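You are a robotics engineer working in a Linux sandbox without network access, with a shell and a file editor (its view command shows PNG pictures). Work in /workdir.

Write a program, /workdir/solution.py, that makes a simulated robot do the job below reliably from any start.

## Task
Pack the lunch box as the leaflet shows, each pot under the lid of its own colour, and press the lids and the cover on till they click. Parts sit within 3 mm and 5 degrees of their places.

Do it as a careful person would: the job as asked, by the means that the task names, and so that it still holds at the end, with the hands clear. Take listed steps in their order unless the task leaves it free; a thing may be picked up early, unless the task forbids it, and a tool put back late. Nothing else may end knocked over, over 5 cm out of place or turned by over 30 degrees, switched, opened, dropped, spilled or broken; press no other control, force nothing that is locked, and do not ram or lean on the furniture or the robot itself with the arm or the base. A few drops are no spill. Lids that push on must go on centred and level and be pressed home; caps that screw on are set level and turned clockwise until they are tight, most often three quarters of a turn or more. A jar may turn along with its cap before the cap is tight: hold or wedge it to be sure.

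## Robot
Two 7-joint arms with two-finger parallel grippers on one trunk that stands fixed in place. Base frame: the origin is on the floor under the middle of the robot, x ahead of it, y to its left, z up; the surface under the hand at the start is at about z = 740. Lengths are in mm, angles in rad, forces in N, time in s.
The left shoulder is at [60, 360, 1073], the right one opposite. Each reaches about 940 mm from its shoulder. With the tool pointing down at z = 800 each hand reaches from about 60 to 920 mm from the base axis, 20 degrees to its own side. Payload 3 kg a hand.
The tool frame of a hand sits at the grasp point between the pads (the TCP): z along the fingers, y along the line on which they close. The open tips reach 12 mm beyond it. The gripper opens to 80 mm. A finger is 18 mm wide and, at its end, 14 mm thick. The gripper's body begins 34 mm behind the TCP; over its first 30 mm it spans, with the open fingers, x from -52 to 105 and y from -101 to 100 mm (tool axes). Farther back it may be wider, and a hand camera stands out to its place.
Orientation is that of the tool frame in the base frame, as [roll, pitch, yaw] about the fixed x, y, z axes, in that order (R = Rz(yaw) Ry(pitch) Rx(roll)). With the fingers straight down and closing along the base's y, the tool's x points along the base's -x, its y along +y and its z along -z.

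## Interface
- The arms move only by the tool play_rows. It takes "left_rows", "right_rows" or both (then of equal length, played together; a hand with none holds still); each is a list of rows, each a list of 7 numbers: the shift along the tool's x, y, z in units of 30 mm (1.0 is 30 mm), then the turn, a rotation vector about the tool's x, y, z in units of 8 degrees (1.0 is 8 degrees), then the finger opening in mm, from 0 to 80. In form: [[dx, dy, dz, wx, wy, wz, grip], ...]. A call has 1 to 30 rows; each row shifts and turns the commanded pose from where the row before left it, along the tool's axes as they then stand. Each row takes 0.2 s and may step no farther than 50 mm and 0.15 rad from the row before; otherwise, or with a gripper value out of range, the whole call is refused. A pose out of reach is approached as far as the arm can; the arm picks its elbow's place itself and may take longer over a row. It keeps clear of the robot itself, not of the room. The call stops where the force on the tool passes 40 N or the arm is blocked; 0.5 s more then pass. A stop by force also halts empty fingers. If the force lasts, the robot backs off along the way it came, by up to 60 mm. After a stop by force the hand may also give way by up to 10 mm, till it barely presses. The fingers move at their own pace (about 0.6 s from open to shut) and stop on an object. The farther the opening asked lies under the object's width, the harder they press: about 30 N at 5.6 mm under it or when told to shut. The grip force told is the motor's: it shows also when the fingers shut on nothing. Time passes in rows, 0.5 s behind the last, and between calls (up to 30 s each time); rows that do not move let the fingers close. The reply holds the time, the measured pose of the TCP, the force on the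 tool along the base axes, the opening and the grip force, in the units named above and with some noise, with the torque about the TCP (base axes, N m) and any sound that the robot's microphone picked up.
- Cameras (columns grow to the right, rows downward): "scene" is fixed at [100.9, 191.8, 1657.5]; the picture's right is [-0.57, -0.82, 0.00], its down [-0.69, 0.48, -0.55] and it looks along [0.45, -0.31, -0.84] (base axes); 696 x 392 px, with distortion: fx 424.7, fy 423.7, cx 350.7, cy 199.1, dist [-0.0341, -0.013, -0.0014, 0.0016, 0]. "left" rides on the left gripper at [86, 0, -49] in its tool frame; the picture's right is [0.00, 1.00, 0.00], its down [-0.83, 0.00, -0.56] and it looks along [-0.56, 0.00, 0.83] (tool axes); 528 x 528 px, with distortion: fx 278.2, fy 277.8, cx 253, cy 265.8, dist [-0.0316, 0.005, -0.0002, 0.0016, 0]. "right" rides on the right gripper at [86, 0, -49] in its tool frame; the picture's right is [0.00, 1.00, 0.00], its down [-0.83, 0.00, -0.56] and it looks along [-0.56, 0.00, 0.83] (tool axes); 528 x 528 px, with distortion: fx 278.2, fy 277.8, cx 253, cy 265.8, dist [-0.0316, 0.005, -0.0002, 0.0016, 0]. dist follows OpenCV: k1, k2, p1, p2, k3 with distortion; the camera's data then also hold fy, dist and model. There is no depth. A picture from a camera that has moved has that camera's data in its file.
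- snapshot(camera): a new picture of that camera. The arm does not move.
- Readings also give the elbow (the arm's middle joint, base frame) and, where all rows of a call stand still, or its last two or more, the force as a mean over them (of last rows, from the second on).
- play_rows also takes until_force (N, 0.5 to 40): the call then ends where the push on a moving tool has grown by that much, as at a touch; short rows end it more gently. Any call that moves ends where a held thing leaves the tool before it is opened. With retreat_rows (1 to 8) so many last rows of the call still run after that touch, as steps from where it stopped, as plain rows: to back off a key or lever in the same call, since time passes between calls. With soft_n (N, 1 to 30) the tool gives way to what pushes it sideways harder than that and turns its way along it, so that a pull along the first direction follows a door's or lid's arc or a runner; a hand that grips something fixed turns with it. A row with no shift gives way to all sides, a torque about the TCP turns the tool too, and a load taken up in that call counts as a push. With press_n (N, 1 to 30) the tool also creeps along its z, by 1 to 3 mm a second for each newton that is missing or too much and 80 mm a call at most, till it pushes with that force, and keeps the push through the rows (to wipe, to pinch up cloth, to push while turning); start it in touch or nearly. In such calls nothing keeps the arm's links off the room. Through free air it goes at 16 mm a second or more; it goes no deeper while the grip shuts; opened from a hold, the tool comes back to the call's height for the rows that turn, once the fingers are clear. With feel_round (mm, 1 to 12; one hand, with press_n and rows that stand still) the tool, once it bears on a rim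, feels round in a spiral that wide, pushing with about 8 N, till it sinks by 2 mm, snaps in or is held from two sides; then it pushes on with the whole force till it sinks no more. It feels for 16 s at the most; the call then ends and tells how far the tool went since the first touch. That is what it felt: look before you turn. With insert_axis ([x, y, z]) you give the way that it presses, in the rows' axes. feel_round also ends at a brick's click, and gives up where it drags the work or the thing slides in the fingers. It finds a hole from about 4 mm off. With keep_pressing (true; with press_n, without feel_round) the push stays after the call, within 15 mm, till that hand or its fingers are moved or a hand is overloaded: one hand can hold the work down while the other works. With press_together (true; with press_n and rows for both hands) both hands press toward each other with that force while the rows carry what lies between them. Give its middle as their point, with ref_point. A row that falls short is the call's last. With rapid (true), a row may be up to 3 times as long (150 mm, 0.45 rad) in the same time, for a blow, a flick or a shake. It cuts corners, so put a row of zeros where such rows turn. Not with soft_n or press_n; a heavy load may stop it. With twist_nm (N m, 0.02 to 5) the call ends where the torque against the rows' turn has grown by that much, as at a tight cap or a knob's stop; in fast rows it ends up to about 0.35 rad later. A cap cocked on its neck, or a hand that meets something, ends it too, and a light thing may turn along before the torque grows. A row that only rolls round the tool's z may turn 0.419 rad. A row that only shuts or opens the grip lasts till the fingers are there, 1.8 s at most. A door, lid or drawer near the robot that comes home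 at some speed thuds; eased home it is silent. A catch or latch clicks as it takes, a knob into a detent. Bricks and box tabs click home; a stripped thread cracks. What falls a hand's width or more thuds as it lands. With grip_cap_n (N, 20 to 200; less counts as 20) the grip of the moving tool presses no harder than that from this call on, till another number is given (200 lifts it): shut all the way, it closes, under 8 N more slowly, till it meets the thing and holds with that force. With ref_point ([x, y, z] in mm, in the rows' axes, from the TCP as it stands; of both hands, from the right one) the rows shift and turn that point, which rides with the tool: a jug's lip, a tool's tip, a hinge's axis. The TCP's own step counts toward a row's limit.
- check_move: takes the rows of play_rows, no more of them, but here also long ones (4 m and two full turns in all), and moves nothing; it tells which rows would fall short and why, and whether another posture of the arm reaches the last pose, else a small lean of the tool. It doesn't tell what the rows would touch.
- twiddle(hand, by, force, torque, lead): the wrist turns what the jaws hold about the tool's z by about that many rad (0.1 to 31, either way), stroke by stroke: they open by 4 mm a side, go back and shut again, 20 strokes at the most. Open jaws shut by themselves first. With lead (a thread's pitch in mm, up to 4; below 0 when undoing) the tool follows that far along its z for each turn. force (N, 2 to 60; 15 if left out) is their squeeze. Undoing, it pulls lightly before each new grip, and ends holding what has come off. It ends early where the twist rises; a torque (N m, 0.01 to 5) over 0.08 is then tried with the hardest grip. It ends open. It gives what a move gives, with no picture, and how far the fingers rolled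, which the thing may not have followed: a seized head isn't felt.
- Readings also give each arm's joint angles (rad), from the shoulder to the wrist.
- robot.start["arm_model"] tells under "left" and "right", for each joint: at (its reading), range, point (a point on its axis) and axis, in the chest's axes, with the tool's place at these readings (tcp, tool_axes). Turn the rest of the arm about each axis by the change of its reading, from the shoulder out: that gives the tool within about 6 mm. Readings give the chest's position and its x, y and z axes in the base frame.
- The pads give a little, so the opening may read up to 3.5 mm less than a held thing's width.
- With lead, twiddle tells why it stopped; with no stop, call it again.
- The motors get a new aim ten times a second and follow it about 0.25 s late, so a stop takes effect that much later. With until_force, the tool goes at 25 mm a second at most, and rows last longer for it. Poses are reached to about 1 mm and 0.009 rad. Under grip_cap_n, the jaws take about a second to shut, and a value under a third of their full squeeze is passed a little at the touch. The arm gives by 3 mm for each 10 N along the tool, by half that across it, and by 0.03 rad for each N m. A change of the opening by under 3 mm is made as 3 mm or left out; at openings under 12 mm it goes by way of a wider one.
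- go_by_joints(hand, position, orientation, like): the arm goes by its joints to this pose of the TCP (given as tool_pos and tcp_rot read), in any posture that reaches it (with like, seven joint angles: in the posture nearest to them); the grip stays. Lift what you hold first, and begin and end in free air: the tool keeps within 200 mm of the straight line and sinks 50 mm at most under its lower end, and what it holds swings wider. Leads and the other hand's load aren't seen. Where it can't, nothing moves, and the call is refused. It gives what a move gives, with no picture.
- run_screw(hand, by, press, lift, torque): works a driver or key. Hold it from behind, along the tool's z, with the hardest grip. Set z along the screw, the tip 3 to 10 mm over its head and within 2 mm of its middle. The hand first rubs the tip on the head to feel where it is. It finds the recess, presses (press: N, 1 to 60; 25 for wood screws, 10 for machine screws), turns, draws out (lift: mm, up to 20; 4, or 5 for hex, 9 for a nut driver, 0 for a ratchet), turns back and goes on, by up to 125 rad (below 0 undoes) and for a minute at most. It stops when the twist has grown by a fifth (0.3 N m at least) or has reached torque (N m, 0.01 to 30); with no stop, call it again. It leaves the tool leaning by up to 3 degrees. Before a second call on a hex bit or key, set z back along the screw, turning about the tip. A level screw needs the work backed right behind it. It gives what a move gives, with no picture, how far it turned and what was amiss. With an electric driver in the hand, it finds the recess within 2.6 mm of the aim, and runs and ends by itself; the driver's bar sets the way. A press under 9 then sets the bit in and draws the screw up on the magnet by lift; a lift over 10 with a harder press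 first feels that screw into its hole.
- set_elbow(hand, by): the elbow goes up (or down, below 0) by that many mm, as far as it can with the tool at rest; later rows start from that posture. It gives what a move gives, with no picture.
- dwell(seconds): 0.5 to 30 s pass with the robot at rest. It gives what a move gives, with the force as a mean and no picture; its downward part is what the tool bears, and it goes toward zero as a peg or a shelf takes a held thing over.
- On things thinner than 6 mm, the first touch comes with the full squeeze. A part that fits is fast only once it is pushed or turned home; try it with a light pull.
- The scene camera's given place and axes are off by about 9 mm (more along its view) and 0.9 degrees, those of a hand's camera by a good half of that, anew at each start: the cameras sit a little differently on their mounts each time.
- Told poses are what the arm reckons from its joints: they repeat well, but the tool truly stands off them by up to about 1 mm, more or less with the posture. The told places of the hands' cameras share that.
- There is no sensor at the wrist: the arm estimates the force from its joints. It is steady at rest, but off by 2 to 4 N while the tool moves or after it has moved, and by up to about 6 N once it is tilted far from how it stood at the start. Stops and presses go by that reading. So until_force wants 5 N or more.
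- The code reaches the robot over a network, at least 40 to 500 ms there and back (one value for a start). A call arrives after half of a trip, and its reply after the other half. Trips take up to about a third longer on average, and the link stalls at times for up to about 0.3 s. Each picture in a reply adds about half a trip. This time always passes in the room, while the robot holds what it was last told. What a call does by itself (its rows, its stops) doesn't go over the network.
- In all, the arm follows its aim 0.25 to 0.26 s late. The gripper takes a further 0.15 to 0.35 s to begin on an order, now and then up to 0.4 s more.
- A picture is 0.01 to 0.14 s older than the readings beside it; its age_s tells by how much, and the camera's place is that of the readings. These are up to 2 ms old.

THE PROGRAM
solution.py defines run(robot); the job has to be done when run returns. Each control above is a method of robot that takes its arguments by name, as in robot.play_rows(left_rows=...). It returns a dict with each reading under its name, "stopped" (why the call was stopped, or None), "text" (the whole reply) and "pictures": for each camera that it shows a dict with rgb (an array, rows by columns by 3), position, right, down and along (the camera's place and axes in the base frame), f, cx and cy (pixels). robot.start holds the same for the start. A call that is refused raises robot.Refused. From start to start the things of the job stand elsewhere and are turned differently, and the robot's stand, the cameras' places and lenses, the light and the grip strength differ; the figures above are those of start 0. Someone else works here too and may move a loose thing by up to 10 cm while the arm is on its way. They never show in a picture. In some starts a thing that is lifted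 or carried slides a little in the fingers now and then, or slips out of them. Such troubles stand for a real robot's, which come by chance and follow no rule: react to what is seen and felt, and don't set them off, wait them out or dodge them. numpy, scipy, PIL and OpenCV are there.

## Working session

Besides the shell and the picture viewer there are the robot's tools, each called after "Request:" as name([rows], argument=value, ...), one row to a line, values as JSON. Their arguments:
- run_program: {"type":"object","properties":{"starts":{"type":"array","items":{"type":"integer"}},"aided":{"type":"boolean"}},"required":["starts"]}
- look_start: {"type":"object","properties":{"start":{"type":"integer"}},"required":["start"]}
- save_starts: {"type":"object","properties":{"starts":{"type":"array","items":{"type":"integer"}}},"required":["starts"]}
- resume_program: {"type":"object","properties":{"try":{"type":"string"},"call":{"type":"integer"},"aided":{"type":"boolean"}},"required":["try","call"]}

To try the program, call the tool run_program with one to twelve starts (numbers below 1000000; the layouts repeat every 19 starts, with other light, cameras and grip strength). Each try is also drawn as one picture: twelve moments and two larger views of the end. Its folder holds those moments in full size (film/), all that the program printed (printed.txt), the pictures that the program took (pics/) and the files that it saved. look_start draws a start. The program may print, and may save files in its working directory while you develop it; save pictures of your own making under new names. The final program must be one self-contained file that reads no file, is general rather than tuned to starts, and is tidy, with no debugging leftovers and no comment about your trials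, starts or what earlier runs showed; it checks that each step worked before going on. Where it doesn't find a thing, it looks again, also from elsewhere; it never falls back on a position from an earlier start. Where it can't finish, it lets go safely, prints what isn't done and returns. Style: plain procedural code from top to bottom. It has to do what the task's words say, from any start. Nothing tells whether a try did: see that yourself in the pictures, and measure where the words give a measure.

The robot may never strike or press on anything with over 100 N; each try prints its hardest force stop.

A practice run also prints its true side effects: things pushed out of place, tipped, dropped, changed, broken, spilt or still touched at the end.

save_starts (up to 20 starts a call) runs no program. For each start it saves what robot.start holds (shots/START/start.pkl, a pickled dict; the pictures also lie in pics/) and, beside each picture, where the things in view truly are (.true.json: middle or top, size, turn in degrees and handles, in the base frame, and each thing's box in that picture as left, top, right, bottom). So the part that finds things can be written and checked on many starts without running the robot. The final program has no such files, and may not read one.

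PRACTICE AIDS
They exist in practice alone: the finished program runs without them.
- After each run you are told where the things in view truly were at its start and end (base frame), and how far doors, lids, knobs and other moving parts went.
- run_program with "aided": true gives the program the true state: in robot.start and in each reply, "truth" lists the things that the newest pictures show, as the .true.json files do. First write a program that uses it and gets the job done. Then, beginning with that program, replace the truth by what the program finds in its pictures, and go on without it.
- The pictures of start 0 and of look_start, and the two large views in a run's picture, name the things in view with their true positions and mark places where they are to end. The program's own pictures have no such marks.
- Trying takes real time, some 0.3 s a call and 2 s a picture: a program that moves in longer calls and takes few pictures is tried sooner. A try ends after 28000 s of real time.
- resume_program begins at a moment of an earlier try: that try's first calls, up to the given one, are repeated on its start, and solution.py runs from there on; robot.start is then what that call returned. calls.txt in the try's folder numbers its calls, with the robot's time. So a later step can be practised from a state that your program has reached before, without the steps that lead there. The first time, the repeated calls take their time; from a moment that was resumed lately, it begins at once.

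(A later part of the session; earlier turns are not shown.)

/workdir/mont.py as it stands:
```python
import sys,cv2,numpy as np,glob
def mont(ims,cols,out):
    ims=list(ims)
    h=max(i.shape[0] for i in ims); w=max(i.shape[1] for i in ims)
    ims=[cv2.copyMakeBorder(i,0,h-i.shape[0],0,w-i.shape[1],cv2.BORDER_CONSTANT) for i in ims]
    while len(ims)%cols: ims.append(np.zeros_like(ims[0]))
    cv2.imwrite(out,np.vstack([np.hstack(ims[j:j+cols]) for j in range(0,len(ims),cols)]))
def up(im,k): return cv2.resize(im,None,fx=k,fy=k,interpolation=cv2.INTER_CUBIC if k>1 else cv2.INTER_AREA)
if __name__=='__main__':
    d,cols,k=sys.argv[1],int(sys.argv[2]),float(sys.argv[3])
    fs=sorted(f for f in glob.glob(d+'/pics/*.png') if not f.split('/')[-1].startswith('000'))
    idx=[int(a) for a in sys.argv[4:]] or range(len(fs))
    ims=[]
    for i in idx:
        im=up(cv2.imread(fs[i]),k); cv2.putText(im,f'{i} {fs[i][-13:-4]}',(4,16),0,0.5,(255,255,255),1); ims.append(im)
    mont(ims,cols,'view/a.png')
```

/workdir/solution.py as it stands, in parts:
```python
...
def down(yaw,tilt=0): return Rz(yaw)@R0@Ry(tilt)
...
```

```bash
mkdir -p /workdir/src; cd /workdir/src; cat > 1_head.py <<'E'
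"""Pack the lunch box as its leaflet shows: dividers, pots, lids, ice pack, spoon, cover.

Lengths are in mm and angles in degrees.  A pose is a 4 x 4 matrix in the base frame.  A thing's own frame
sits in the middle of its underside, with x along its length.
"""
from types import SimpleNamespace

import cv2
import numpy as np
from scipy.optimize import least_squares
from scipy.spatial import ConvexHull
from scipy.spatial.transform import Rotation

TABLE = 740.0
HANDS = ("right", "left")
SHOULDER = {"right": np.array([60.0, -360.0, 1073.0]), "left": np.array([60.0, 360.0, 1073.0])}
WRIST_TURN = {"right": (-108.0, 198.0), "left": (-198.0, 108.0)}   # hand's yaw against the arm's bearing
PARKED = {"right": (380.0, -600.0), "left": (380.0, 560.0)}
HIGH = 1020.0                                                       # above everything on the table
TIP = 12.0                                                          # finger tips beyond the grasp point
CAMERA = np.array([86.0, 0.0, -48.7])                               # nominal place in the tool frame
COLOURS = ("red", "yellow", "green", "blue")

W = SimpleNamespace()                                               # all that is known about robot and table


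class Trouble(Exception):
    """A step that cannot be carried through."""


# ---------------------------------------------------------------- poses and solids

def frame(x=0.0, y=0.0, z=0.0, yaw=0.0, pitch=0.0, roll=0.0):
    T = np.eye(4)
    T[:3, :3] = Rotation.from_euler("xyz", [roll, pitch, yaw], degrees=True).as_matrix()
    T[:3, 3] = x, y, z
    return T


def hand_pose(x, y, z, yaw, lean=0.0):
    """Fingers down; the camera looks along the yaw, and a positive lean makes it look more steeply down."""
    return frame(x, y, z, yaw) @ frame(pitch=180.0 + lean)


def shifted(T, dx=0.0, dy=0.0, dz=0.0):
    return frame(dx, dy, dz) @ T


def at_height(T, z):
    return shifted(T, dz=z - T[2, 3])


def apply(T, points):
    return np.asarray(points, float) @ T[:3, :3].T + T[:3, 3]


def inverse(T):
    return np.linalg.inv(T)


def wrap(angle, period=360.0):
    return (angle + period / 2) % period - period / 2


def heading(T):
    return np.degrees(np.arctan2(-T[0, 1], T[1, 1]))


def slant(T):
    return np.degrees(np.arccos(min(1.0, abs(T[2, 2]))))


def gap(A, B):
    return np.linalg.norm(A[:2, 3] - B[:2, 3])


def solid(points):
    points = np.asarray(points, float)
    return SimpleNamespace(points=points, faces=np.unique(ConvexHull(points).equations.round(6), axis=0))


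def block(xs, ys, zs):
    return solid([(x, y, z) for x in xs for y in ys for z in zs])


def rounded(length, width, radius, levels, x=0.0):
    """A block with round corners; levels are pairs of a height and of how far the side is set in there."""
    points = []
    for z, inset in levels:
        for k, (sx, sy) in enumerate(((1, 1), (-1, 1), (-1, -1), (1, -1))):
            for a in np.radians(np.linspace(0, 90, 4) + 90 * k):
                r = max(radius - inset, 0.1)
                points.append((x + sx * (length / 2 - inset - r) + r * np.cos(a),
                               sy * (width / 2 - inset - r) + r * np.sin(a), z))
    return solid(points)


def turned(levels, x=0.0, stretch=1.0):
    """A round body; levels are pairs of a height and a radius."""
    angles = np.radians(np.arange(0, 360, 9))
    return solid([(x + stretch * r * np.cos(a), r * np.sin(a), z) for z, r in levels for a in angles])


# ---------------------------------------------------------------- the kit and the leaflet's plan

def part(colour, outline, size, seat, rest=0.0, period=180.0, body=None):
    """outline: the solids of that colour; seat: the place in the box; rest: how high above the table it waits;
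    period: the turn after which it looks the same (0 for round things)."""
    return SimpleNamespace(colour=colour, outline=outline, body=body or outline, size=size, seat=seat,
                           rest=rest, period=period)


FLOOR, RIM, FLANGE, CROSS, PARTITION, POCKET = 3.0, 26.0, 17.5, -26.4, 38.9, 65.4
CELLS = {"red": (-59.4, 31.0), "yellow": (6.6, 31.0), "green": (-59.4, -31.0), "blue": (6.6, -31.0)}
HANDLE = rounded(70, 14, 2.5, [(41, 0), (55.2, 0), (57, 1.8)])
KIT = {
    "box": part("teal", [block((-97, 97), (-66.5, 66.5), (15.5, FLANGE)),
                         rounded(187, 126, 5, [(2, 2), (4, 0), (24.8, 0), (RIM, 1.2)])],
                (194, 133, RIM), None, period=360.0,
                body=[block((-93.5, 93.5), (60, 63), (0, RIM)), block((-93.5, 93.5), (-63, -60), (0, RIM)),
                      block((90.5, 93.5), (-63, 63), (0, RIM)), block((-93.5, -90.5), (-63, 63), (0, RIM)),
                      block((37.6, 40.2), (-63, 63), (0, RIM))]),
    "white divider": part("white", [block((-63.5, 63.5), (-2, 2), (8, 32))], (127, 4, 32),
                          frame(CROSS, 0, FLOOR), rest=4.0),
    "orange divider": part("orange", [block((-59.5, 59.5), (-2, 2), (8, 32))], (119, 4, 32),
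                           frame(CROSS, 0, FLOOR, 90), rest=4.0),
}
for _colour in COLOURS:
    KIT[_colour + " pot"] = part(_colour, [turned([(0, 23.6), (37, 24.4), (40, 24.4), (42, 23.0)])], (49, 49, 42),
                                 frame(*CELLS[_colour], FLOOR), period=0.0)
for _colour in COLOURS:
    KIT[_colour + " lid"] = part(_colour, [turned([(0, 27.7), (11, 27.7), (12, 26.8)])], (55.5, 55.5, 12),
                                 frame(*CELLS[_colour], FLOOR + 32), period=0.0)
KIT["ice pack"] = part("ice", [rounded(116, 47, 4, [(0, 4), (1.2, 1.2), (4, 0), (30, 0), (32.8, 1.2), (34, 4)])],
                       (116, 47, 34), frame(POCKET, 0, FLOOR, 90))
KIT["spoon"] = part("white", [rounded(66, 12, 2, [(0, 1.2), (1.2, 0), (10.8, 0), (12, 1.2)], x=-17),
                              turned([(2.5, 8), (5, 11.5), (10, 14.5)], x=31, stretch=1.3)],
                    (100, 29, 12), frame(POCKET, 0, FLOOR + 28, 90), period=360.0)
KIT["cover"] = part("teal", [HANDLE], (194, 133, 57), frame(0, 0, FLANGE),
                    body=[HANDLE, block((-97, 97), (-66.5, 66.5), (0, 41))])
STEPS = list(KIT)[1:]


E
cat > 2_motion.py <<'E'
# ---------------------------------------------------------------- moving the arms

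def measured(hand):
    """The tool's pose as last read, in the frame that the hand camera's places are told in."""
    T = np.eye(4)
    T[:3, :3] = Rotation.from_euler("xyz", W.reply[hand + "_tcp_rot"]).as_matrix()
    T[:3, 3] = W.reply[hand + "_tool_pos"] - W.reading_offset[hand]
    return T


def opening(hand):
    return W.reply[hand + "_gripper_width"]


def stretch(hand, T):
    """How far the wrist is from the shoulder with the tool at this pose; the arm is straight at 719."""
    flange = T[:3, 3] - 207 * T[:3, 2] - SHOULDER[hand]
    outward = flange - T[:3, 2] * (flange @ T[:3, 2])
    return np.linalg.norm(flange - 88 * outward / np.linalg.norm(outward))


def bearing(hand, T):
    x, y = T[:2, 3] - SHOULDER[hand][:2]
    return np.degrees(np.arctan2(y, x))


def wrist_turn(hand, T):
    middle = np.mean(WRIST_TURN[hand])
    return middle + wrap(heading(T) + 180 * (T[0, 0] * T[1, 1] - T[0, 1] * T[1, 0] > 0) - bearing(hand, T) - middle)


def in_reach(hand, T, longest=704.0):
    low, high = WRIST_TURN[hand]
    return 230 < stretch(hand, T) < longest and low < wrist_turn(hand, T) < high


def drawn_in(hand, T):
    """The pose, moved towards the shoulder as far as it takes to be within reach."""
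    while stretch(hand, T) > 695:
        inward = SHOULDER[hand][:2] - T[:2, 3]
        T = shifted(T, *(5 * inward / np.linalg.norm(inward)))
    return T


def between(hand, A, B, step=40.0):
    """Poses from A to B along a straight line; the hand turns the way round that its wrist allows."""
    yaw = wrist_turn(hand, B) + bearing(hand, B) - wrist_turn(hand, A) - bearing(hand, A)
    tilt = Rotation.from_matrix((frame(yaw=yaw) @ A)[:3, :3].T @ B[:3, :3]).as_rotvec()
    turn = abs(np.radians(yaw)) + np.linalg.norm(tilt)
    count = max(1, int(np.ceil(max(np.linalg.norm(B[:3, 3] - A[:3, 3]) / step, turn / 0.14))))
    poses = []
    for t in np.arange(1, count + 1) / count:
        T = frame(yaw=t * yaw) @ A
        T[:3, :3] = T[:3, :3] @ Rotation.from_rotvec(t * tilt).as_matrix()
        T[:3, 3] = (1 - t) * A[:3, 3] + t * B[:3, 3]
        poses.append(T)
    return poses


def play(hand, poses, **options):
    """Lead the hand through the poses; tells whether it got through without a stop."""
    for first in range(0, len(poses), 30):
        rows, start = [], W.aim[hand]
        for T in poses[first:first + 30]:
            step = inverse(W.aim[hand]) @ T
            turn = np.degrees(Rotation.from_matrix(step[:3, :3]).as_rotvec())
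            rows.append([float(v) for v in (*(step[:3, 3] / 30), *(turn / 8), W.grip[hand])])
            W.aim[hand] = T
        W.reply = W.robot.play_rows(**{hand + "_rows": rows}, **options)
        if W.reply["stopped"]:
            W.aim[hand] = measured(hand)
            return False
    return True


def move(hand, *targets, step=40.0, **options):
    poses = [W.aim[hand]]
    for T in targets:
        poses += between(hand, poses[-1], T, step)
    return play(hand, poses[1:] + poses[-1:], **options)


def set_grip(hand, width):
    W.grip[hand] = float(np.clip(width, 0, 80))
    play(hand, [W.aim[hand]] * 3)


def park(hand):
    home = hand_pose(*PARKED[hand], HIGH, 0)
    if gap(W.aim[hand], home) > 20:
        move(hand, drawn_in(hand, at_height(W.aim[hand], HIGH)), home)


def take_turn(hand):
    """One arm works at a time; the other one waits out of the way."""
    park("left" if hand == "right" else "right")


E
cat > 3_vision.py <<'E'
# ---------------------------------------------------------------- pictures

def snapshot(hand):
    picture = W.robot.snapshot(camera=hand)["pictures"][hand]
    return make_view(hand, picture, measured(hand), opening(hand))


def make_view(hand, picture, tool, width):
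    told = np.eye(4)
    u, _, v = np.linalg.svd(np.column_stack([picture["right"], picture["down"], picture["along"]]))
    told[:3, :3], told[:3, 3] = u @ v, picture["position"]
    lens = np.array([[picture["f"], 0, picture["cx"]], [0, picture.get("fy", picture["f"]), picture["cy"]], [0, 0, 1]])
    return SimpleNamespace(hand=hand, told=told, lens=lens, dist=np.array(picture.get("dist", [0.0] * 5), float),
                           rgb=picture["rgb"], tool=told @ inverse(NOMINAL_MOUNT), read=tool, opening=width)


NOMINAL_MOUNT = frame(*CAMERA, 90, 0, -34.2)


def camera(view, mount=None):
    return view.told @ (W.mount[view.hand] if mount is None else mount)


def project(view, points, mount=None):
    """Pixels of points; those that are not ahead of the camera land far outside the picture."""
    q = apply(inverse(camera(view, mount)), points)
    depth = np.maximum(q[..., 2], 0.6 * np.hypot(q[..., 0], q[..., 1]) + 1e-6)
    x, y = q[..., 0] / depth, q[..., 1] / depth
    k1, k2, p1, p2, k3 = view.dist
    r = x * x + y * y
    g = 1 + r * (k1 + r * (k2 + r * k3))
    return np.stack([view.lens[0, 0] * (x * g + 2 * p1 * x * y + p2 * (r + 2 * x * x)) + view.lens[0, 2],
                     view.lens[1, 1] * (y * g + p1 * (r + 2 * y * y) + 2 * p2 * x * y) + view.lens[1, 2]], -1)


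def on_plane(view, pixels, z):
    flat = cv2.undistortPoints(np.array(pixels, float).reshape(-1, 1, 2), view.lens, view.dist)[:, 0]
    eye = camera(view)
    rays = np.column_stack([flat, np.ones(len(flat))]) @ eye[:3, :3].T
    return eye[:3, 3] + rays * ((z - eye[2, 3]) / np.minimum(rays[:, 2], -0.05))[:, None]


E
cat > ../dev_survey.py <<'E'
import pickle
def run(robot):
    W.robot=robot; W.reply=robot.start; W.reading_offset={h:np.zeros(3) for h in HANDS}
    W.aim={h:measured(h) for h in HANDS}; W.grip={h:80. for h in HANDS}
    log=[]
    T={t['name']:t for t in robot.start['truth']}; box=T['lunch box']['centre']
    def shot(hand,tag,P):
        if not move(hand,drawn_in(hand,P)): print('STOP',W.reply['stopped'])
        e=measured(hand)[:3,3]-W.aim[hand][:3,3]
        if np.linalg.norm(e)>2.5: print(tag,hand,'err',e,W.reply[hand+'_joint angles'])
        r=robot.snapshot(camera=hand)
        log.append(dict(hand=hand,tag=tag,picture=r['pictures'][hand],tool=measured(hand),width=opening(hand),truth=r['truth'],q=W.reply[hand+'_joint angles']))
    for hand,spots in (('left',((450,200),(720,200),(700,-30))),('right',((700,-170),(720,-450),(450,-450),(450,-130)))):
        take_turn(hand)
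        for x,y in spots: shot(hand,'survey',hand_pose(x,y,HIGH,0,25))
        B=frame(*box); az=bearing(hand,B); s=1 if hand=='right' else -1
        for turn,z,lean in ((-90,860,0),(-90,850,28),(0,860,0),(90,860,0),(90,850,28),(180,860,0)):
            yaw=az+s*turn; P=hand_pose(box[0],box[1],z,yaw,lean); P=shifted(P,*(frame(yaw=yaw)[:2,0]*lean*1.6))
            if turn==-90 and lean==0: move(hand,drawn_in(hand,at_height(P,HIGH)))
            shot(hand,'calib',P)
    pickle.dump(log,open('log.pkl','wb'))
E
cd ..; cat src/[123]_*.py dev_survey.py > solution.py; python3 -c "
from solution import *
print(NOMINAL_MOUNT.round(3)); T=hand_pose(500,0,900,30,25); print(T.round(3),heading(T),wrist_turn('right',T),bearing('right',T)); print(stretch('right',hand_pose(440.5,-306.8,1012,0)), np.linalg.norm([293,43.7,146.2]))"
```

```text
[[  0.     -0.827  -0.562  86.   ]
 [  1.      0.      0.      0.   ]
 [  0.     -0.562   0.827 -48.7  ]
 [  0.      0.      0.      1.   ]]
[[-7.85e-01 -5.00e-01 -3.66e-01  5.00e+02]
 [-4.53e-01  8.66e-01 -2.11e-01  0.00e+00]
 [ 4.23e-01  0.00e+00 -9.06e-01  9.00e+02]
 [ 0.00e+00  0.00e+00  0.00e+00  1.00e+00]] 29.999999999999996 -9.289406862500357 39.28940686250036
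330.2288529338628 330.3530384301013
```

```bash
cd /workdir; sed -i 's/ + 180 \* (T\[0, 0\] \* T\[1, 1\] - T\[0, 1\] \* T\[1, 0\] > 0)//' src/2_motion.py; cat src/[123]_*.py dev_survey.py > solution.py
```

```text
(no output)
```

Request:
run_program(starts=[0,2,18], aided=true)

```text
start 0: the program ran to its end; ended at 66 s after 43 calls; force stops 0; side effects: none; picture: runs/007_start0/film.png
truly, at the start (base frame, mm): lunch box middle [697.0, -232.0, 753.0], turned 141.0 degrees; white divider middle [535.0, -443.0, 760.0], turned -88.0 degrees; orange divider middle [577.0, -441.0, 760.0], turned -88.0 degrees; red pot middle [384.0, -26.0, 761.0], turned 131.0 degrees; yellow pot middle [732.0, 50.0, 761.0], turned -23.0 degrees; green pot middle [359.0, -182.0, 761.0], turned 39.0 degrees; blue pot middle [525.0, -192.0, 761.0], turned 1.0 degrees; ice pack middle [426.0, -282.0, 757.0], turned 63.0 degrees; picnic spoon middle [589.0, -551.0, 746.0], turned -93.0 degrees; red lid middle [553.0, 69.0, 746.0], turned -36.0 degrees; yellow lid middle [526.0, -83.0, 746.0], turned -23.0 degrees; green lid middle [672.0, -72.0, 746.0], turned -96.0 degrees; blue lid middle [818.0, 42.0, 746.0], turned -61.0 degrees; lunch box cover middle [730.0, -470.0, 768.0], turned -89.0 degrees; pillar middle [659.0, 300.0, 781.0], turned -90.0 degrees; pillar middle [715.0, 300.0, 781.0], turned -90.0 degrees
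truly, at the end (base frame, mm): lunch box middle [697.0, -232.0, 753.0], turned 141.0 degrees; white divider middle [535.0, -443.0, 760.0], turned -88.0 degrees; orange divider middle [577.0, -441.0, 760.0], turned -88.0 degrees; red pot middle [384.0, -26.0, 761.0], turned 131.0 degrees; yellow pot middle [732.0, 50.0, 761.0], turned -23.0 degrees; green pot middle [359.0, -182.0, 761.0], turned 39.0 degrees; blue pot middle [525.0, -192.0, 761.0], turned 1.0 degrees; ice pack middle [426.0, -282.0, 757.0], turned 63.0 degrees; picnic spoon middle [589.0, -551.0, 746.0], turned -93.0 degrees; red lid middle [553.0, 69.0, 746.0], turned -36.0 degrees; yellow lid middle [526.0, -83.0, 746.0], turned -23.0 degrees; green lid middle [672.0, -72.0, 746.0], turned -96.0 degrees; blue lid middle [818.0, 42.0, 746.0], turned -61.0 degrees; lunch box cover middle [730.0, -470.0, 768.0], turned -89.0 degrees; leaflet middle [924.0, -230.0, 873.0], turned -90.0 degrees; slotted block middle [556.0, -442.0, 746.0], turned -88.0 degrees
calib left err [11.72560581 27.83161909 -8.4       ] [0.583, 1.388, 0.234, 0.372, 0.065, 1.573, 1.018]
calib left err [12.22560581 28.23161909 -8.2       ] [0.49, 1.293, 0.435, 0.59, -0.12, 1.471, -0.511]
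calib left err [46.24927851 50.36182598  1.6       ] [0.49, 1.293, 0.435, 0.592, -0.12, 1.471, -0.51]
calib left err [  2.72560581  67.13161909 -20.6       ] [-0.148, 1.138, 0.937, 1.574, -0.422, 0.6, -2.004]

start 2: the program ran to its end; ended at 68 s after 43 calls; force stops 0; side effects: none; picture: runs/007_start2/film.png
truly, at the start (base frame, mm): lunch box middle [680.0, -80.0, 753.0], turned -90.0 degrees; white divider middle [556.0, -273.0, 760.0], turned -89.0 degrees; orange divider middle [598.0, -273.0, 760.0], turned -89.0 degrees; red pot middle [452.0, 95.0, 761.0], turned -22.0 degrees; yellow pot middle [568.0, -5.0, 761.0], turned -11.0 degrees; green pot middle [552.0, 89.0, 761.0], turned -124.0 degrees; blue pot middle [554.0, 179.0, 761.0], turned -62.0 degrees; ice pack middle [457.0, -171.0, 757.0], turned 121.0 degrees; picnic spoon middle [445.0, -341.0, 746.0], turned 174.0 degrees; red lid middle [803.0, 47.0, 746.0], turned 130.0 degrees; yellow lid middle [805.0, 210.0, 746.0], turned -119.0 degrees; green lid middle [710.0, 133.0, 746.0], turned -37.0 degrees; blue lid middle [808.0, -131.0, 746.0], turned -113.0 degrees; lunch box cover middle [741.0, -359.0, 768.0], turned -63.0 degrees; slotted block middle [577.0, -273.0, 746.0], turned -89.0 degrees; crank grip middle [700.0, 283.0, 758.0], turned -90.0 degrees
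truly, at the end (base frame, mm): lunch box middle [680.0, -80.0, 753.0], turned -90.0 degrees; white divider middle [556.0, -273.0, 760.0], turned -89.0 degrees; orange divider middle [598.0, -273.0, 760.0], turned -89.0 degrees; red pot middle [452.0, 95.0, 761.0], turned -22.0 degrees; yellow pot middle [568.0, -5.0, 761.0], turned -11.0 degrees; green pot middle [552.0, 89.0, 761.0], turned -124.0 degrees; blue pot middle [554.0, 179.0, 761.0], turned -62.0 degrees; ice pack middle [457.0, -171.0, 757.0], turned 121.0 degrees; picnic spoon middle [445.0, -341.0, 746.0], turned 174.0 degrees; red lid middle [803.0, 47.0, 746.0], turned 130.0 degrees; yellow lid middle [805.0, 210.0, 746.0], turned -119.0 degrees; green lid middle [710.0, 133.0, 746.0], turned -37.0 degrees; blue lid middle [808.0, -131.0, 746.0], turned -113.0 degrees; lunch box cover middle [741.0, -359.0, 768.0], turned -63.0 degrees; slotted block middle [577.0, -273.0, 746.0], turned -89.0 degrees; leaflet middle [976.0, -39.0, 873.0], turned -89.0 degrees

start 18: the program ran to its end; ended at 65 s after 43 calls; force stops 0; side effects: none; picture: runs/007_start18/film.png
truly, at the start (base frame, mm): lunch box middle [661.0, -173.0, 753.0], turned -84.0 degrees; white divider middle [552.0, -366.0, 760.0], turned -96.0 degrees; orange divider middle [594.0, -371.0, 760.0], turned -96.0 degrees; red pot middle [615.0, -21.0, 761.0], turned 148.0 degrees; yellow pot middle [450.0, 48.0, 761.0], turned 17.0 degrees; green pot middle [798.0, 91.0, 761.0], turned 173.0 degrees; blue pot middle [465.0, -73.0, 761.0], turned 38.0 degrees; ice pack middle [480.0, -206.0, 757.0], turned 14.0 degrees; picnic spoon middle [446.0, -446.0, 746.0], turned 82.0 degrees; red lid middle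 [719.0, 5.0, 746.0], turned 12.0 degrees; yellow lid middle [790.0, -230.0, 746.0], turned -69.0 degrees; green lid middle [899.0, 140.0, 746.0], turned 58.0 degrees; blue lid middle [544.0, 160.0, 746.0], turned -47.0 degrees; lunch box cover middle [740.0, -409.0, 768.0], turned -104.0 degrees; slotted block middle [573.0, -369.0, 746.0], turned -96.0 degrees; crank grip middle [700.0, 183.0, 758.0], turned -90.0 degrees
truly, at the end (base frame, mm): lunch box middle [661.0, -173.0, 753.0], turned -84.0 degrees; white divider middle [552.0, -366.0, 760.0], turned -96.0 degrees; orange divider middle [594.0, -371.0, 760.0], turned -96.0 degrees; red pot middle [615.0, -21.0, 761.0], turned 148.0 degrees; yellow pot middle [450.0, 48.0, 761.0], turned 17.0 degrees; green pot middle [798.0, 91.0, 761.0], turned 173.0 degrees; blue pot middle [465.0, -73.0, 761.0], turned 38.0 degrees; ice pack middle [480.0, -206.0, 757.0], turned 14.0 degrees; picnic spoon middle [446.0, -446.0, 746.0], turned 82.0 degrees; red lid middle [719.0, 5.0, 746.0], turned 12.0 degrees; yellow lid middle [790.0, -230.0, 746.0], turned -69.0 degrees; blue lid middle [544.0, 160.0, 746.0], turned -47.0 degrees; lunch box cover middle [740.0, -409.0, 768.0], turned -104.0 degrees; slotted block middle [573.0, -369.0, 746.0], turned -96.0 degrees; leaflet middle [974.0, -180.0, 873.0], turned -90.0 degrees; crank grip middle [700.0, 183.0, 758.0], turned -90.0 degrees
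calib left err [14.8041085  27.61216334 -7.2       ] [0.543, 1.321, 0.225, 0.496, 0.089, 1.511, 1.031]
calib left err [15.2041085  28.61216334 -7.7       ] [0.487, 1.34, 0.419, 0.494, -0.094, 1.513, -0.504]
calib left err [51.17739192 53.97270896  2.3       ] [0.487, 1.34, 0.419, 0.494, -0.094, 1.513, -0.503]
calib left err [  2.3041085   69.01216334 -21.9       ] [-0.168, 1.117, 0.915, 1.597, -0.379, 0.567, -2.011]
```

```bash
cd /workdir; sed -n 8,22p runs/007_start0/calls.txt | cut -c1-250; python3 -c "
from solution import *
L=pickle.load(open('runs/007_start0/log.pkl','rb'))
np.set_printoptions(precision=1,suppress=True,linewidth=200)
for a,b in zip(L[2:9],L[3:9]):
    T=b['tool']; print(T[:3,3],round(heading(T),1),round(slant(T),1),round(stretch('left',T),1),b['q'],max(round(stretch('left',P)) for P in between('left',a['tool'],T)))
"
```

```text
8 12.0 s play_rows
9 13.8 s play_rows
10 13.9 s snapshot
11 15.5 s play_rows
12 15.6 s snapshot
13 17.3 s play_rows
14 17.4 s snapshot
15 20.7 s play_rows
16 20.8 s snapshot
17 21.6 s play_rows
18 21.7 s snapshot
19 25.6 s play_rows
20 25.7 s snapshot
21 33.3 s play_rows
22 34.4 s play_rows
[ 631.9 -170.5  859.3] 47.1 0.2 691.8 [0.749, 1.019, -0.002, 1.026, -0.002, 1.094, 1.571] 692
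[ 651.4 -135.4  848.8] 47.1 27.8 695.7 [0.466, 1.089, 0.23, 0.979, 0.297, 1.183, 1.281] 696
[ 642.8 -142.9  851.6] 21.5 19.9 718.5 [0.583, 1.388, 0.234, 0.372, 0.065, 1.573, 1.018] 719
[ 643.3 -142.5  851.8] -68.3 19.8 717.8 [0.49, 1.293, 0.435, 0.59, -0.12, 1.471, -0.511] 718
[ 643.1 -142.7  851.6] -68.1 19.9 718.2 [0.49, 1.293, 0.435, 0.592, -0.12, 1.471, -0.51] 718
[ 633.8 -103.6  839.4] -148.2 34.0 609.9 [-0.148, 1.138, 0.937, 1.574, -0.422, 0.6, -2.004] 712
```

```bash
cd /workdir/src; python3 - <<'E'
s=open('2_motion.py').read()
s=s.replace('''def drawn_in(hand, T):
    """The pose, moved towards the shoulder as far as it takes to be within reach."""
    while stretch(hand, T) > 695:
        inward = SHOULDER[hand][:2] - T[:2, 3]
        T = shifted(T, *(5 * inward / np.linalg.norm(inward)))
    return T
''','''def drawn_in(hand, T, longest=698.0):
    """The pose, moved towards the shoulder as far as it takes to be within reach."""
    inward = SHOULDER[hand][:2] - T[:2, 3]
    while stretch(hand, T) > longest:
        T = shifted(T, *(inward / np.linalg.norm(inward)))
    return T
''')
s=s.replace('''    poses = []
    for t in np.arange''','''    longest = max(700.0, stretch(hand, A), stretch(hand, B)) + 2
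    poses = []
    for t in np.arange''').replace("        poses.append(T)\n","        poses.append(drawn_in(hand, T, longest))\n")
s=s.replace("np.linalg.norm(B[:3, 3] - A[:3, 3]) / step, turn / 0.14)","np.linalg.norm(B[:3, 3] - A[:3, 3]) / step, turn / 0.14)").replace("step=40.0","step=30.0")
s=s.replace("rows, start = [], W.aim[hand]","rows = []")
s=s.replace('''        if W.reply["stopped"]:
            W.aim[hand] = measured(hand)
            return False
''','''        lag = np.linalg.norm(measured(hand)[:3, 3] - W.aim[hand][:3, 3])
        if W.reply["stopped"] or (lag > 4 and not options):
            W.aim[hand] = measured(hand)
            return False
''')
open('2_motion.py','w').write(s)
E
cat >> 3_vision.py <<'E'
def band(x, low, high, soft):
    return np.clip(np.minimum(x - low, high - x) / soft + 0.5, 0, 1)


def likeness(view, rgb, colour):
    """How well pixels match a colour of the kit, from 0 to 1, once the camera's colour cast is taken out."""
    balanced = rgb.astype(np.float32) * W.balance[view.hand] / 255
    h, s, v = np.moveaxis(cv2.cvtColor(balanced, cv2.COLOR_RGB2HSV), -1, 0)
    if colour == "white":
        return band(s, -1, 0.32, 0.1) * band(v, 0.4, 9, 0.1)
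    if colour == "table":
        wood = band(h, 24, 46, 2) * band(s, 0.36, 0.66, 0.02)
        mat = band(h, 60, 110, 2) * band(s, 0.2, 0.48, 0.02)
        return np.maximum(wood, mat) * band(v, 0.15, 9, 0.02)
    middle, spread, soft, pale = {"teal": (155, 31, 20, 0.1), "ice": (194, 18, 12, 0.12), "blue": (232, 26, 8, 0.22),
                                  "green": (102, 32, 16, 0.4), "red": (0, 17, 8, 0.4),
                                  "yellow": (46, 13, 4, 0.63), "orange": (20, 10, 4, 0.66)}[colour]
    return band(wrap(h - middle), -spread, spread, soft) * band(s, pale, 9, 0.1)


def white_balance(views):
    """Gains that give the table's wood its usual hue."""
    pixels = np.concatenate([view.rgb[:330:4, ::4].reshape(-1, 3) for view in views]).astype(np.float32)
    h, s, _ = cv2.cvtColor(pixels[None] / 255, cv2.COLOR_RGB2HSV)[0].T
    wood = pixels[(h > 20) & (h < 50) & (s > 0.28) & (s < 0.65)]
    return np.array([1.225, 1.0, 0.662], np.float32) / np.median(wood / wood[:, 1:2], axis=0)


def sample(image, pixels):
    pixels = pixels.astype(np.float32)
    return cv2.remap(image, pixels[..., 0], pixels[..., 1], cv2.INTER_LINEAR)


def in_picture(view, pixels):
    rows, columns = view.rgb.shape[:2]
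    return (pixels > 5).all(-1) & (pixels[..., 0] < columns - 6) & (pixels[..., 1] < rows - 50)


# ---------------------------------------------------------------- fitting the outlines of things

def fingers(width, margin=1.5):
    """The fingers as solids in the tool frame."""
    solids = []
    for side in (1, -1):
        sections = ((TIP + margin, 0, 14), (-6, 0, 14), (-36, 0, 28))
        for pair in (sections[:2], sections[1:]):
            solids.append(solid([(x * (10 + margin), side * (width / 2 + y), z) for z, inner, outer in pair
                                 for x in (-1, 1) for y in (inner - margin, outer + margin)]))
    return solids


def crosses(eye, points, T, shape, far):
    """Whether the sight line to each point meets a convex solid before the share `far` of its length."""
    back = inverse(T)
    eye = apply(back, eye)
    start = shape.faces[:, :3] @ eye + shape.faces[:, 3]
    slope = (apply(back, points) - eye) @ shape.faces[:, :3].T
    t = -start / np.where(abs(slope) < 1e-9, 1e-9, slope)
    enter = np.where(slope < 0, t, 0).max(1)
    return enter < np.minimum(np.where(slope >= 0, t, np.inf).min(1), far)


def hidden(view, points, ignore=()):
    """Whether points lie behind the fingers or behind other things."""
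    eye = camera(view)[:3, 3]
    screens = [(view.tool, shape) for shape in fingers(view.opening)]
    for name, T in W.things.items():
        if name not in ignore:
            screens += [(T, shape) for shape in KIT[name].body]
    if W.held and W.held.hand == view.hand and W.held.name not in ignore:
        screens += [(view.tool @ W.held.pose, shape) for shape in KIT[W.held.name].body]
    return np.any([crosses(eye, points, T, shape, 0.99) for T, shape in screens], axis=0)


def outline(view, name, T, spacing=3.0):
    """Points on the visible outline of a thing, in its own frame, and the way the outline runs there."""
    eye = camera(view)
    shapes = KIT[name].outline
    points, runs = [np.zeros((0, 3))], [np.zeros((0, 3))]
    for shape in shapes:
        q = apply(inverse(eye) @ T, shape.points)
        if q[:, 2].min() < 10:
            continue
        flat = view.lens[0, 0] * q[:, :2] / q[:, 2:]
        a = cv2.convexHull(flat.astype(np.float32), returnPoints=False)[:, 0]
        b = np.roll(a, -1)
        ends = np.concatenate([[0], np.cumsum(np.linalg.norm(flat[b] - flat[a], axis=1))])
        along = np.arange(spacing / 2, min(ends[-1], 6000), spacing)
        k = np.searchsorted(ends, along) - 1
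        t = (along - ends[k]) / (ends[k + 1] - ends[k])
        t = t * q[a[k], 2] / (t * q[a[k], 2] + (1 - t) * q[b[k], 2])
        run = shape.points[b[k]] - shape.points[a[k]]
        p = shape.points[a[k]] + run * t[:, None]
        keep = in_picture(view, project(view, apply(T, p)))
        for other in shapes:
            if other is not shape:
                keep &= ~crosses(eye[:3, 3], apply(T, p), T, other, np.inf)
        points.append(p[keep])
        runs.append((run / np.linalg.norm(run, axis=1)[:, None])[keep])
    points, runs = np.concatenate(points), np.concatenate(runs)
    keep = ~hidden(view, apply(T, points), ignore=(name,))
    return points[keep], runs[keep]


def find_edges(view, name, T, reach):
    """Search across the expected outline for the place where the thing's colour ends."""
    points, runs = outline(view, name, T)
    edges = SimpleNamespace(view=view, expected=len(points), points=points, pixels=np.zeros((0, 2)),
                            normals=np.zeros((0, 2)))
    if not len(points):
        return edges
    pixels = project(view, apply(T, points))
    tangents = project(view, apply(T, points + 0.01 * runs)) - pixels
    tangents /= np.linalg.norm(tangents, axis=1)[:, None] + 1e-12
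    normals = np.column_stack([tangents[:, 1], -tangents[:, 0]])
    offsets = np.arange(-reach - 4, reach + 4.1, 0.5)
    image = view.rgb.astype(np.float32)
    profile = np.mean([sample(image, (pixels + k * tangents)[:, None] + normals[:, None] * offsets[:, None])
                       for k in (-1, 0, 1)], axis=0)
    match = likeness(view, profile, KIT[name].colour)
    drop = np.zeros_like(match)
    drop[:, 5:-5] = np.maximum(match[:, :-10], match[:, 3:-7]) - np.minimum(match[:, 10:], match[:, 7:-3])
    slope = np.pad(np.linalg.norm(profile[:, 2:] - profile[:, :-2], axis=2), ((0, 0), (1, 1)))
    peak = (slope >= np.roll(slope, 1, 1)) & (slope > np.roll(slope, -1, 1)) & (abs(offsets) <= reach)
    merit = peak * (drop > 0.4) * (slope > 5) * drop * np.sqrt(slope) * np.exp(-0.5 * (offsets / reach) ** 2)
    found = merit.max(1) > 0
    best = merit.argmax(1)[found]
    before, top, after = (slope[found][np.arange(len(best)), best + k] for k in (-1, 0, 1))
    offset = offsets[best] + 0.25 * (before - after) / np.minimum(before - 2 * top + after, -1e-6)
    edges.points, edges.normals = points[found], normals[found]
    edges.pixels = pixels[found] + normals[found] * offset[:, None]
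    return edges


def misfit(edges, T, mount=None):
    return ((project(edges.view, apply(T, edges.points), mount) - edges.pixels) * edges.normals).sum(1)


def support(views, name, T, within=1.5):
    """The share of the expected outline that the pictures show, and the number of points expected."""
    found = [find_edges(view, name, T, within + 1) for view in views]
    expected = sum(edges.expected for edges in found)
    return sum((abs(misfit(edges, T)) < within).sum() for edges in found) / max(expected, 1), expected


def fit(views, name, T, reaches=(12, 6, 3, 2), free=None):
    """Move a pose till the thing's outline lies on the edges in the pictures.

    free names the ways in which it may move, in its own frame; by default it slides and turns on its support.
    """
    free = free or (("x", "y", "yaw") if KIT[name].period else ("x", "y"))
    for reach in reaches:
        found = [find_edges(view, name, T, reach) for view in views]
        if sum(len(edges.points) for edges in found) < 12:
            break

        def errors(x):
            moved = T @ frame(**dict(zip(free, x)))
            return np.concatenate([misfit(edges, moved) + x[-1] for edges in found] + [0.1 * x[:-1], 4 * x[-1:]])

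        x = least_squares(errors, np.zeros(len(free) + 1), loss="cauchy", f_scale=reach / 4, xtol=1e-3, ftol=1e-4).x
        T = T @ frame(**dict(zip(free, x)))
    return T


# ---------------------------------------------------------------- finding things

def guesses(view, name):
    """Rough poses from the patches of the thing's colour that have about its size."""
    thing = KIT[name]
    points = np.concatenate([shape.points for shape in thing.outline])
    length, width, height = np.ptp(points, axis=0)
    mask = (likeness(view, view.rgb, thing.colour) > 0.5).astype(np.uint8)
    mask = cv2.morphologyEx(mask, cv2.MORPH_CLOSE, np.ones((5, 5), np.uint8))
    for contour in cv2.findContours(mask, cv2.RETR_LIST, cv2.CHAIN_APPROX_SIMPLE)[0]:
        if cv2.arcLength(contour, True) < 50:
            continue
        level = TABLE + thing.rest + points[:, 2].mean()
        spots = on_plane(view, contour[:, 0], level)[:, :2].astype(np.float32)
        (x, y), (a, b), yaw = cv2.minAreaRect(spots)
        if a < b:
            a, b, yaw = b, a, yaw + 90
        if 0.7 * length < a < 1.15 * length + 1.5 * height and 0.6 * width < b < 1.15 * width + 1.5 * height:
            for flip in ((0, 180) if name == "spoon" else (0,)):
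                yield frame(x, y, TABLE + thing.rest, yaw + flip)


def box_way_round(views, T):
    """Of the two ways the box may lie, the one that has its partition where the pictures show it."""
    def contrast(pose):
        total = 0.0
        for view in views:
            lines = np.array([[(PARTITION + dx, y, RIM) for y in range(-50, 51, 5)] for dx in (-3.5, 0, 3.5)])
            pixels = project(view, apply(pose, lines))
            if in_picture(view, pixels).all():
                before, top, after = np.median(sample(view.rgb, pixels)[..., 1], axis=1)
                total += abs(top - before) + abs(top - after)
        return total
    return max((T, T @ frame(yaw=180)), key=contrast)


def detect(views, name, within=2.0):
    """The pose of a thing on the table that the pictures support best, or None."""
    best, best_share, tried = None, 0.5, []
    for view in views:
        for T in guesses(view, name):
            if any(gap(T, old) < 5 and abs(wrap(heading(T) - heading(old), KIT[name].period or 1)) < 5 for old in tried):
                continue
            T = fit([view], name, T, (12, 6, 3))
            if support([view], name, T)[0] > 0.45:
                T = fit(views, name, T, (5, 3))
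                share, expected = support(views, name, T, within)
                tried.append(T)
                if share > best_share and expected > 40:
                    best, best_share = T, share
    if name == "box" and best is not None:
        best = box_way_round(views, best)
    return best


def calibrate(hand, views, T):
    """Fit the camera's true seat on the hand together with the box's pose; tells whether all views agree."""
    x = np.zeros(11)
    for reach in (14, 7, 4, 2, 2):
        found = [find_edges(view, "box", T @ frame(*x[6:10]), reach) for view in views]

        def errors(x):
            mount, pose = frame(*x[:6]), T @ frame(*x[6:10])
            return np.concatenate([misfit(edges, pose, mount) + x[10] for edges in found]
                                  + [0.1 * x[:3], x[3:6], 8 * x[8:9], 4 * x[10:]])

        x = least_squares(errors, x, loss="soft_l1", f_scale=reach / 6, xtol=1e-4, ftol=1e-5).x
        W.mount[hand] = frame(*x[:6])
    T = T @ frame(*x[6:10])
    shares = [support([view], "box", T) for view in views]
    W.things["box"] = at_height(T, TABLE)
    W.debug = x, shares
    return all(share > 0.5 for share, expected in shares if expected > 60)


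E
cd ..; cat > off.py <<'E'
import sys,pickle,glob,time
src=''.join(open(f).read() for f in sorted(glob.glob('src/[0-9]_*.py')))
exec(compile(src,'main','exec'))
from mont import mont,up
np.set_printoptions(precision=2,suppress=True,linewidth=220)
TN={'box':'lunch box','cover':'lunch box cover','spoon':'picnic spoon'}
def load(d):
    L=pickle.load(open(d+'/log.pkl','rb')); V=[]; TR={}
    for e in L:
        v=make_view(e['hand'],e['picture'],e['tool'],e['width']); v.tag=e['tag']; v.e=e; V.append(v)
        for t in e['truth'] or []: TR.setdefault(t['name'],t)
    W.things={}; W.held=None; W.mount={h:np.eye(4) for h in HANDS}; W.balance={h:white_balance([v for v in V if v.hand==h and v.tag=='survey']) for h in HANDS}
    return V,TR
def terr(name,T,TR):
    t=TR[TN.get(name,name)]; yaw=t['yaw']+(90 if name in('ice pack','spoon') else 0)
    return np.r_[T[:2,3]-t['centre'][:2],wrap(heading(T)-yaw,KIT[name].period) if KIT[name].period else 0]
def show(v,items,k=1,reach=3,crop=False):
    im=up(v.rgb[:,:,::-1].copy(),k) if k!=1 else v.rgb[:,:,::-1].copy(); al=[]
    for name,T in items:
        p=project(v,apply(T,outline(v,name,T,2)[0])); al.append(p); e=find_edges(v,name,T,reach)
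        for q in (p+.5)*k: im[int(q[1]),int(q[0])]=(255,0,255)
        if k>1:
            for q in (e.pixels+.5)*k: cv2.circle(im,(int(q[0]),int(q[1])),1,(0,255,255),-1)
    if crop:
        al=np.concatenate(al); a=np.clip(al.min(0)-15,0,527)*k; b=np.clip(al.max(0)+15,0,527)*k; im=im[int(a[1]):int(b[1]),int(a[0]):int(b[0])]
    return im
E
cat > t1.py <<'E'
from off import *
for d in sys.argv[1:]:
    V,TR=load(d); t0=time.time(); print(d,W.balance)
    SV=[v for v in V if v.tag=='survey']
    B=detect([v for v in SV if v.hand=='right'],'box',4); print('box',terr('box',B,TR))
    for h in HANDS:
        ok=calibrate(h,[v for v in V if v.hand==h],B); print(h,ok,W.debug[0],[ '%.2f/%d'%s for s in W.debug[1]],terr('box',W.things['box'],TR))
    print('t',time.time()-t0)
    for n in STEPS:
        T=detect(SV,n)
        if T is None: print(n,'NOT FOUND'); continue
        W.things[n]=T; print('%-15s'%n,terr(n,T,TR),'%.2f %d'%support(SV,n,T,2))
    print('t',time.time()-t0)
mont([up(show(v,W.things.items()),.74) for v in SV],4,'view/a.png')
E
python3 t1.py runs/007_start0 runs/007_start18 runs/007_start2
```

```text
runs/007_start0 {'right': array([1.  , 1.  , 1.02], dtype=float32), 'left': array([1.09, 1.  , 0.98], dtype=float32)}
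box [-6.53  0.57 -0.29]
right True [ 1.86  2.88  1.21  0.32 -0.41 -0.48 -6.53 -3.37  0.2  -0.27 -0.39] ['0.74/175', '0.89/180', '0.98/63', '0.95/97', '0.89/341', '0.99/346', '0.97/350', '0.99/341', '0.94/344', '0.98/350'] [ 0.66 -0.96 -0.56]
left True [ 0.46 -3.39 10.34  0.18  0.1  -0.33 -6.3  -2.06 -1.11 -0.29 -0.38] ['0.52/23', '0.00/0', '0.98/127', '0.87/252', '1.00/242', '0.99/193', '0.83/203', '0.83/203', '0.57/251'] [-0.36 -1.83 -0.58]
t 0.6483721733093262
white divider   [ 0.79  0.11 -0.09] 0.64 262
orange divider  [ 0.77 -0.61 -0.18] 0.99 251
red pot         [ 0.86 -1.41  0.  ] 0.91 182
yellow pot      [ 0.03 -2.19  0.  ] 0.90 209
green pot       [2.03 0.34 0.  ] 0.96 155
blue pot NOT FOUND
red lid         [ 0.22 -0.75  0.  ] 0.99 231
yellow lid      [ 0.98 -0.4   0.  ] 0.89 255
green lid       [ 0.87 -1.    0.  ] 0.97 217
blue lid        [-0.17 -2.31  0.  ] 0.92 107
ice pack        [ 0.84 -0.14  0.68] 0.82 360
spoon           [ 1.58 -0.82 -0.09] 0.85 122
cover           [ 0.6  -0.18 -0.26] 1.00 101
t 4.42736291885376
runs/007_start18 {'right': array([1.05, 1.  , 0.96], dtype=float32), 'left': array([1.06, 1.  , 0.95], dtype=float32)}
box [-4.96 -4.99 -0.6 ]
right True [ 3.69 -0.82 14.59 -0.01  0.14 -0.82 -4.67  5.79  0.5   0.1   0.05] ['0.98/187', '0.98/122', '0.62/34', '0.97/160', '0.99/364', '0.99/376', '0.96/401', '0.99/362', '0.99/373', '0.97/399'] [ 0.36  0.21 -0.51]
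left True [ 0.23  1.88  7.39  0.34 -0.2  -0.57 -5.1   6.08  1.29 -0.12 -0.36] ['0.73/22', '0.36/55', '0.82/175', '0.76/359', '0.98/364', '0.97/343', '0.94/326', '0.94/326', '0.62/332'] [ 0.62  0.67 -0.72]
t 0.7732322216033936
white divider   [ 0.92 -0.11 -0.39] 0.66 341
orange divider  [ 1.09  0.77 -0.39] 0.95 257
red pot         [0.99 0.01 0.  ] 1.00 212
yellow pot      [1.01 0.26 0.  ] 0.97 287
green pot       [1.78 0.32 0.  ] 0.97 169
blue pot NOT FOUND
red lid         [1.34 0.23 0.  ] 0.99 203
yellow lid      [1.11 0.18 0.  ] 0.95 111
green lid       [ 2.59 -0.21  0.  ] 0.98 115
blue lid        [1.05 0.27 0.  ] 0.98 223
ice pack        [ 0.9   0.54 -0.25] 0.79 507
spoon           [ 1.03  0.1  -0.21] 0.99 174
cover           [ 1.2  -0.14  0.15] 1.00 111
t 4.813066482543945
runs/007_start2 {'right': array([1.  , 1.  , 0.94], dtype=float32), 'left': array([0.99, 1.  , 0.96], dtype=float32)}
box [ 7.7  -0.07 -0.05]
right True [-1.42 -5.2  -4.94 -0.01 -0.06  0.41  0.92 -7.96  0.01  0.1  -0.32] ['0.98/175', '0.96/73', '0.87/38', '0.96/140', '0.96/347', '0.97/326', '0.96/344', '0.86/348', '0.89/328', '0.92/344'] [-0.26 -0.98  0.05]
left True [ 2.85 -7.09  2.28  0.55  0.16 -0.16  1.09 -7.83  0.09  0.16 -0.23] ['0.80/25', '0.95/103', '0.95/169', '0.97/358', '1.00/351', '0.97/365', '0.96/360', '0.98/352', '0.97/362'] [-0.13 -1.15  0.1 ]
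t 0.6967601776123047
white divider   [-0.32 -0.36 -0.28] 0.69 334
orange divider  [ 0.2  -0.28 -0.18] 0.84 253
red pot         [ 0.29 -1.26  0.  ] 0.96 296
yellow pot      [ 0.47 -1.02  0.  ] 0.90 235
green pot       [ 1.06 -0.49  0.  ] 0.87 262
blue pot        [ 250.19 -311.49    0.  ] 0.54 153
red lid         [ 1.48 -1.69  0.  ] 1.00 124
yellow lid      [ 1.37 -1.25  0.  ] 0.81 64
green lid       [ 0.36 -0.81  0.  ] 0.99 183
blue lid        [ 0.4  -0.89  0.  ] 0.94 111
ice pack        [ 0.67 -0.04 -0.4 ] 0.63 463
spoon           [-0.13 -0.27 -0.13] 0.83 265
cover           [ 0.56 -0.28 -0.12] 1.00 107
t 4.361021995544434
```

View /workdir/view/a.png

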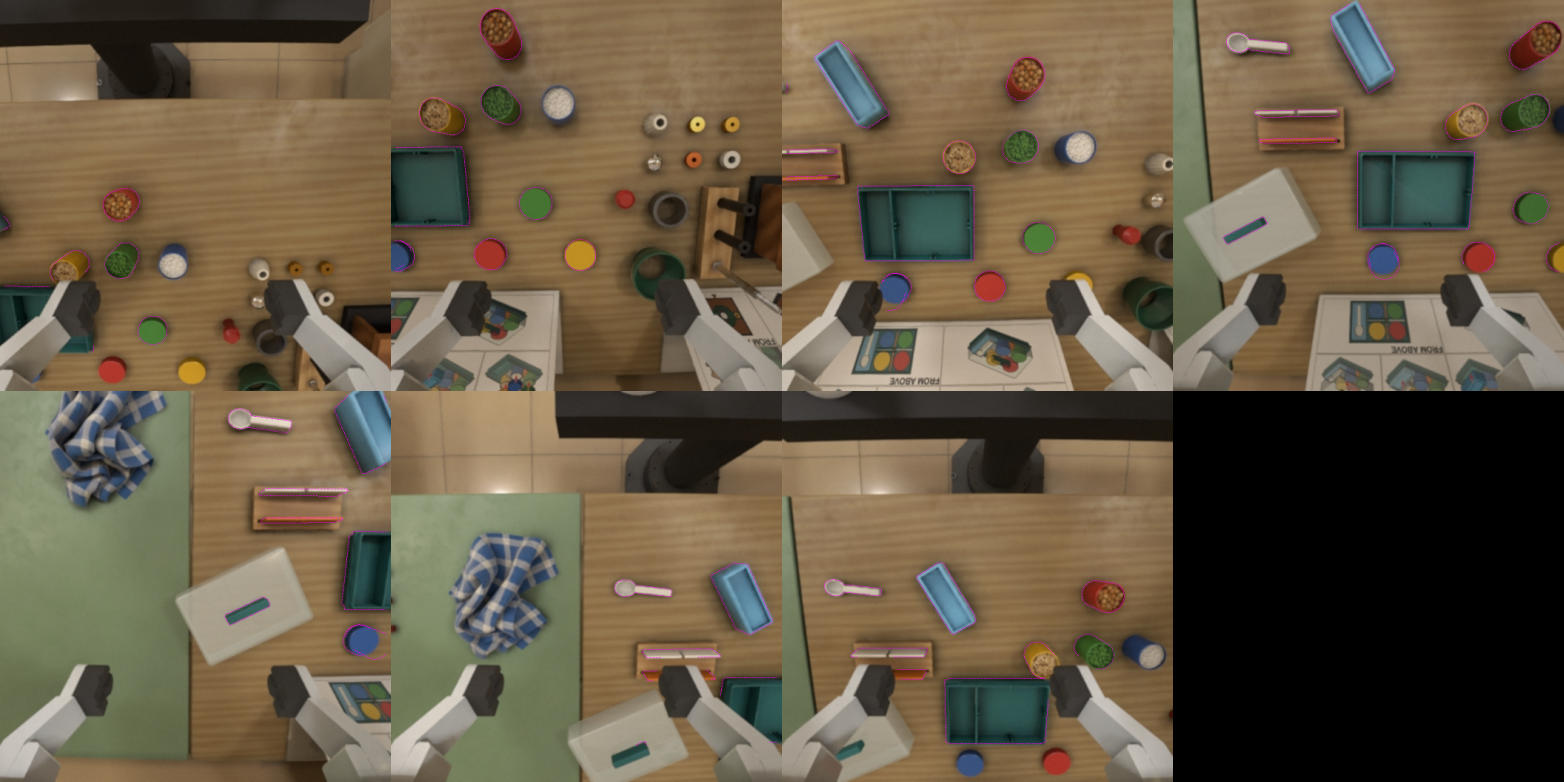

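```bash
cd /workdir; cat > t2.py <<'E'
from off import *
out=[]
for d in sys.argv[1:]:
    V,TR=load(d); SV=[v for v in V if v.tag=='survey']
    B=detect([v for v in SV if v.hand=='right'],'box',4)
    for h in HANDS: calibrate(h,[v for v in V if v.hand==h],B)
    for n in ('blue pot','white divider','ice pack'):
        t=TR[n]; T=frame(*t['centre'][:2],TABLE+KIT[n].rest,t['yaw']+90*(n=='ice pack'))
        vs=sorted(V,key=lambda v:-len(outline(v,n,T)[0]))[:2]
        for v in vs:
            im=show(v,[(n,T)],3,3,True); s=min(260/im.shape[0],260/im.shape[1]); out.append(up(im,s))
            if n=='blue pot':
                e=camera(v)[:3,3]-T[:3,3]; e=e[:2]/np.linalg.norm(e[:2])*24.4
                px=project(v,[[T[0,3]+e[0],T[1,3]+e[1],TABLE+z] for z in (3,10,20,30,39)]+[[T[0,3]-e[0]*.95,T[1,3]-e[1]*.95,TABLE+42]])
                print(cv2.cvtColor(sample(v.rgb,px[None]).astype(np.float32)*W.balance[v.hand]/255,cv2.COLOR_RGB2HSV)[0].round(2).tolist().__repr__().replace('0000','')[:0],np.round(cv2.cvtColor(sample(v.rgb,px[None]).astype(np.float32)*W.balance[v.hand]/255,cv2.COLOR_RGB2HSV)[0]*[1,100,100]).astype(int).tolist())
mont(out,6,'view/a.png')
E
python3 t2.py runs/007_start0 runs/007_start18 runs/007_start2
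```

```text
 [[230, 24, 27], [230, 24, 30], [220, 34, 33], [220, 38, 36], [216, 48, 51], [34, 48, 53]]
 [[265, 4, 19], [223, 25, 23], [220, 32, 27], [220, 40, 30], [217, 47, 33], [34, 26, 59]]
 [[224, 34, 25], [216, 47, 32], [215, 54, 35], [217, 50, 37], [216, 51, 43], [28, 16, 58]]
 [[223, 24, 25], [222, 35, 28], [221, 35, 32], [220, 39, 34], [219, 38, 42], [32, 20, 52]]
 [[21, 16, 19], [218, 55, 21], [215, 52, 24], [218, 54, 26], [216, 54, 27], [295, 7, 17]]
 [[236, 15, 17], [223, 26, 19], [218, 32, 22], [215, 39, 25], [218, 22, 44], [34, 34, 51]]
```

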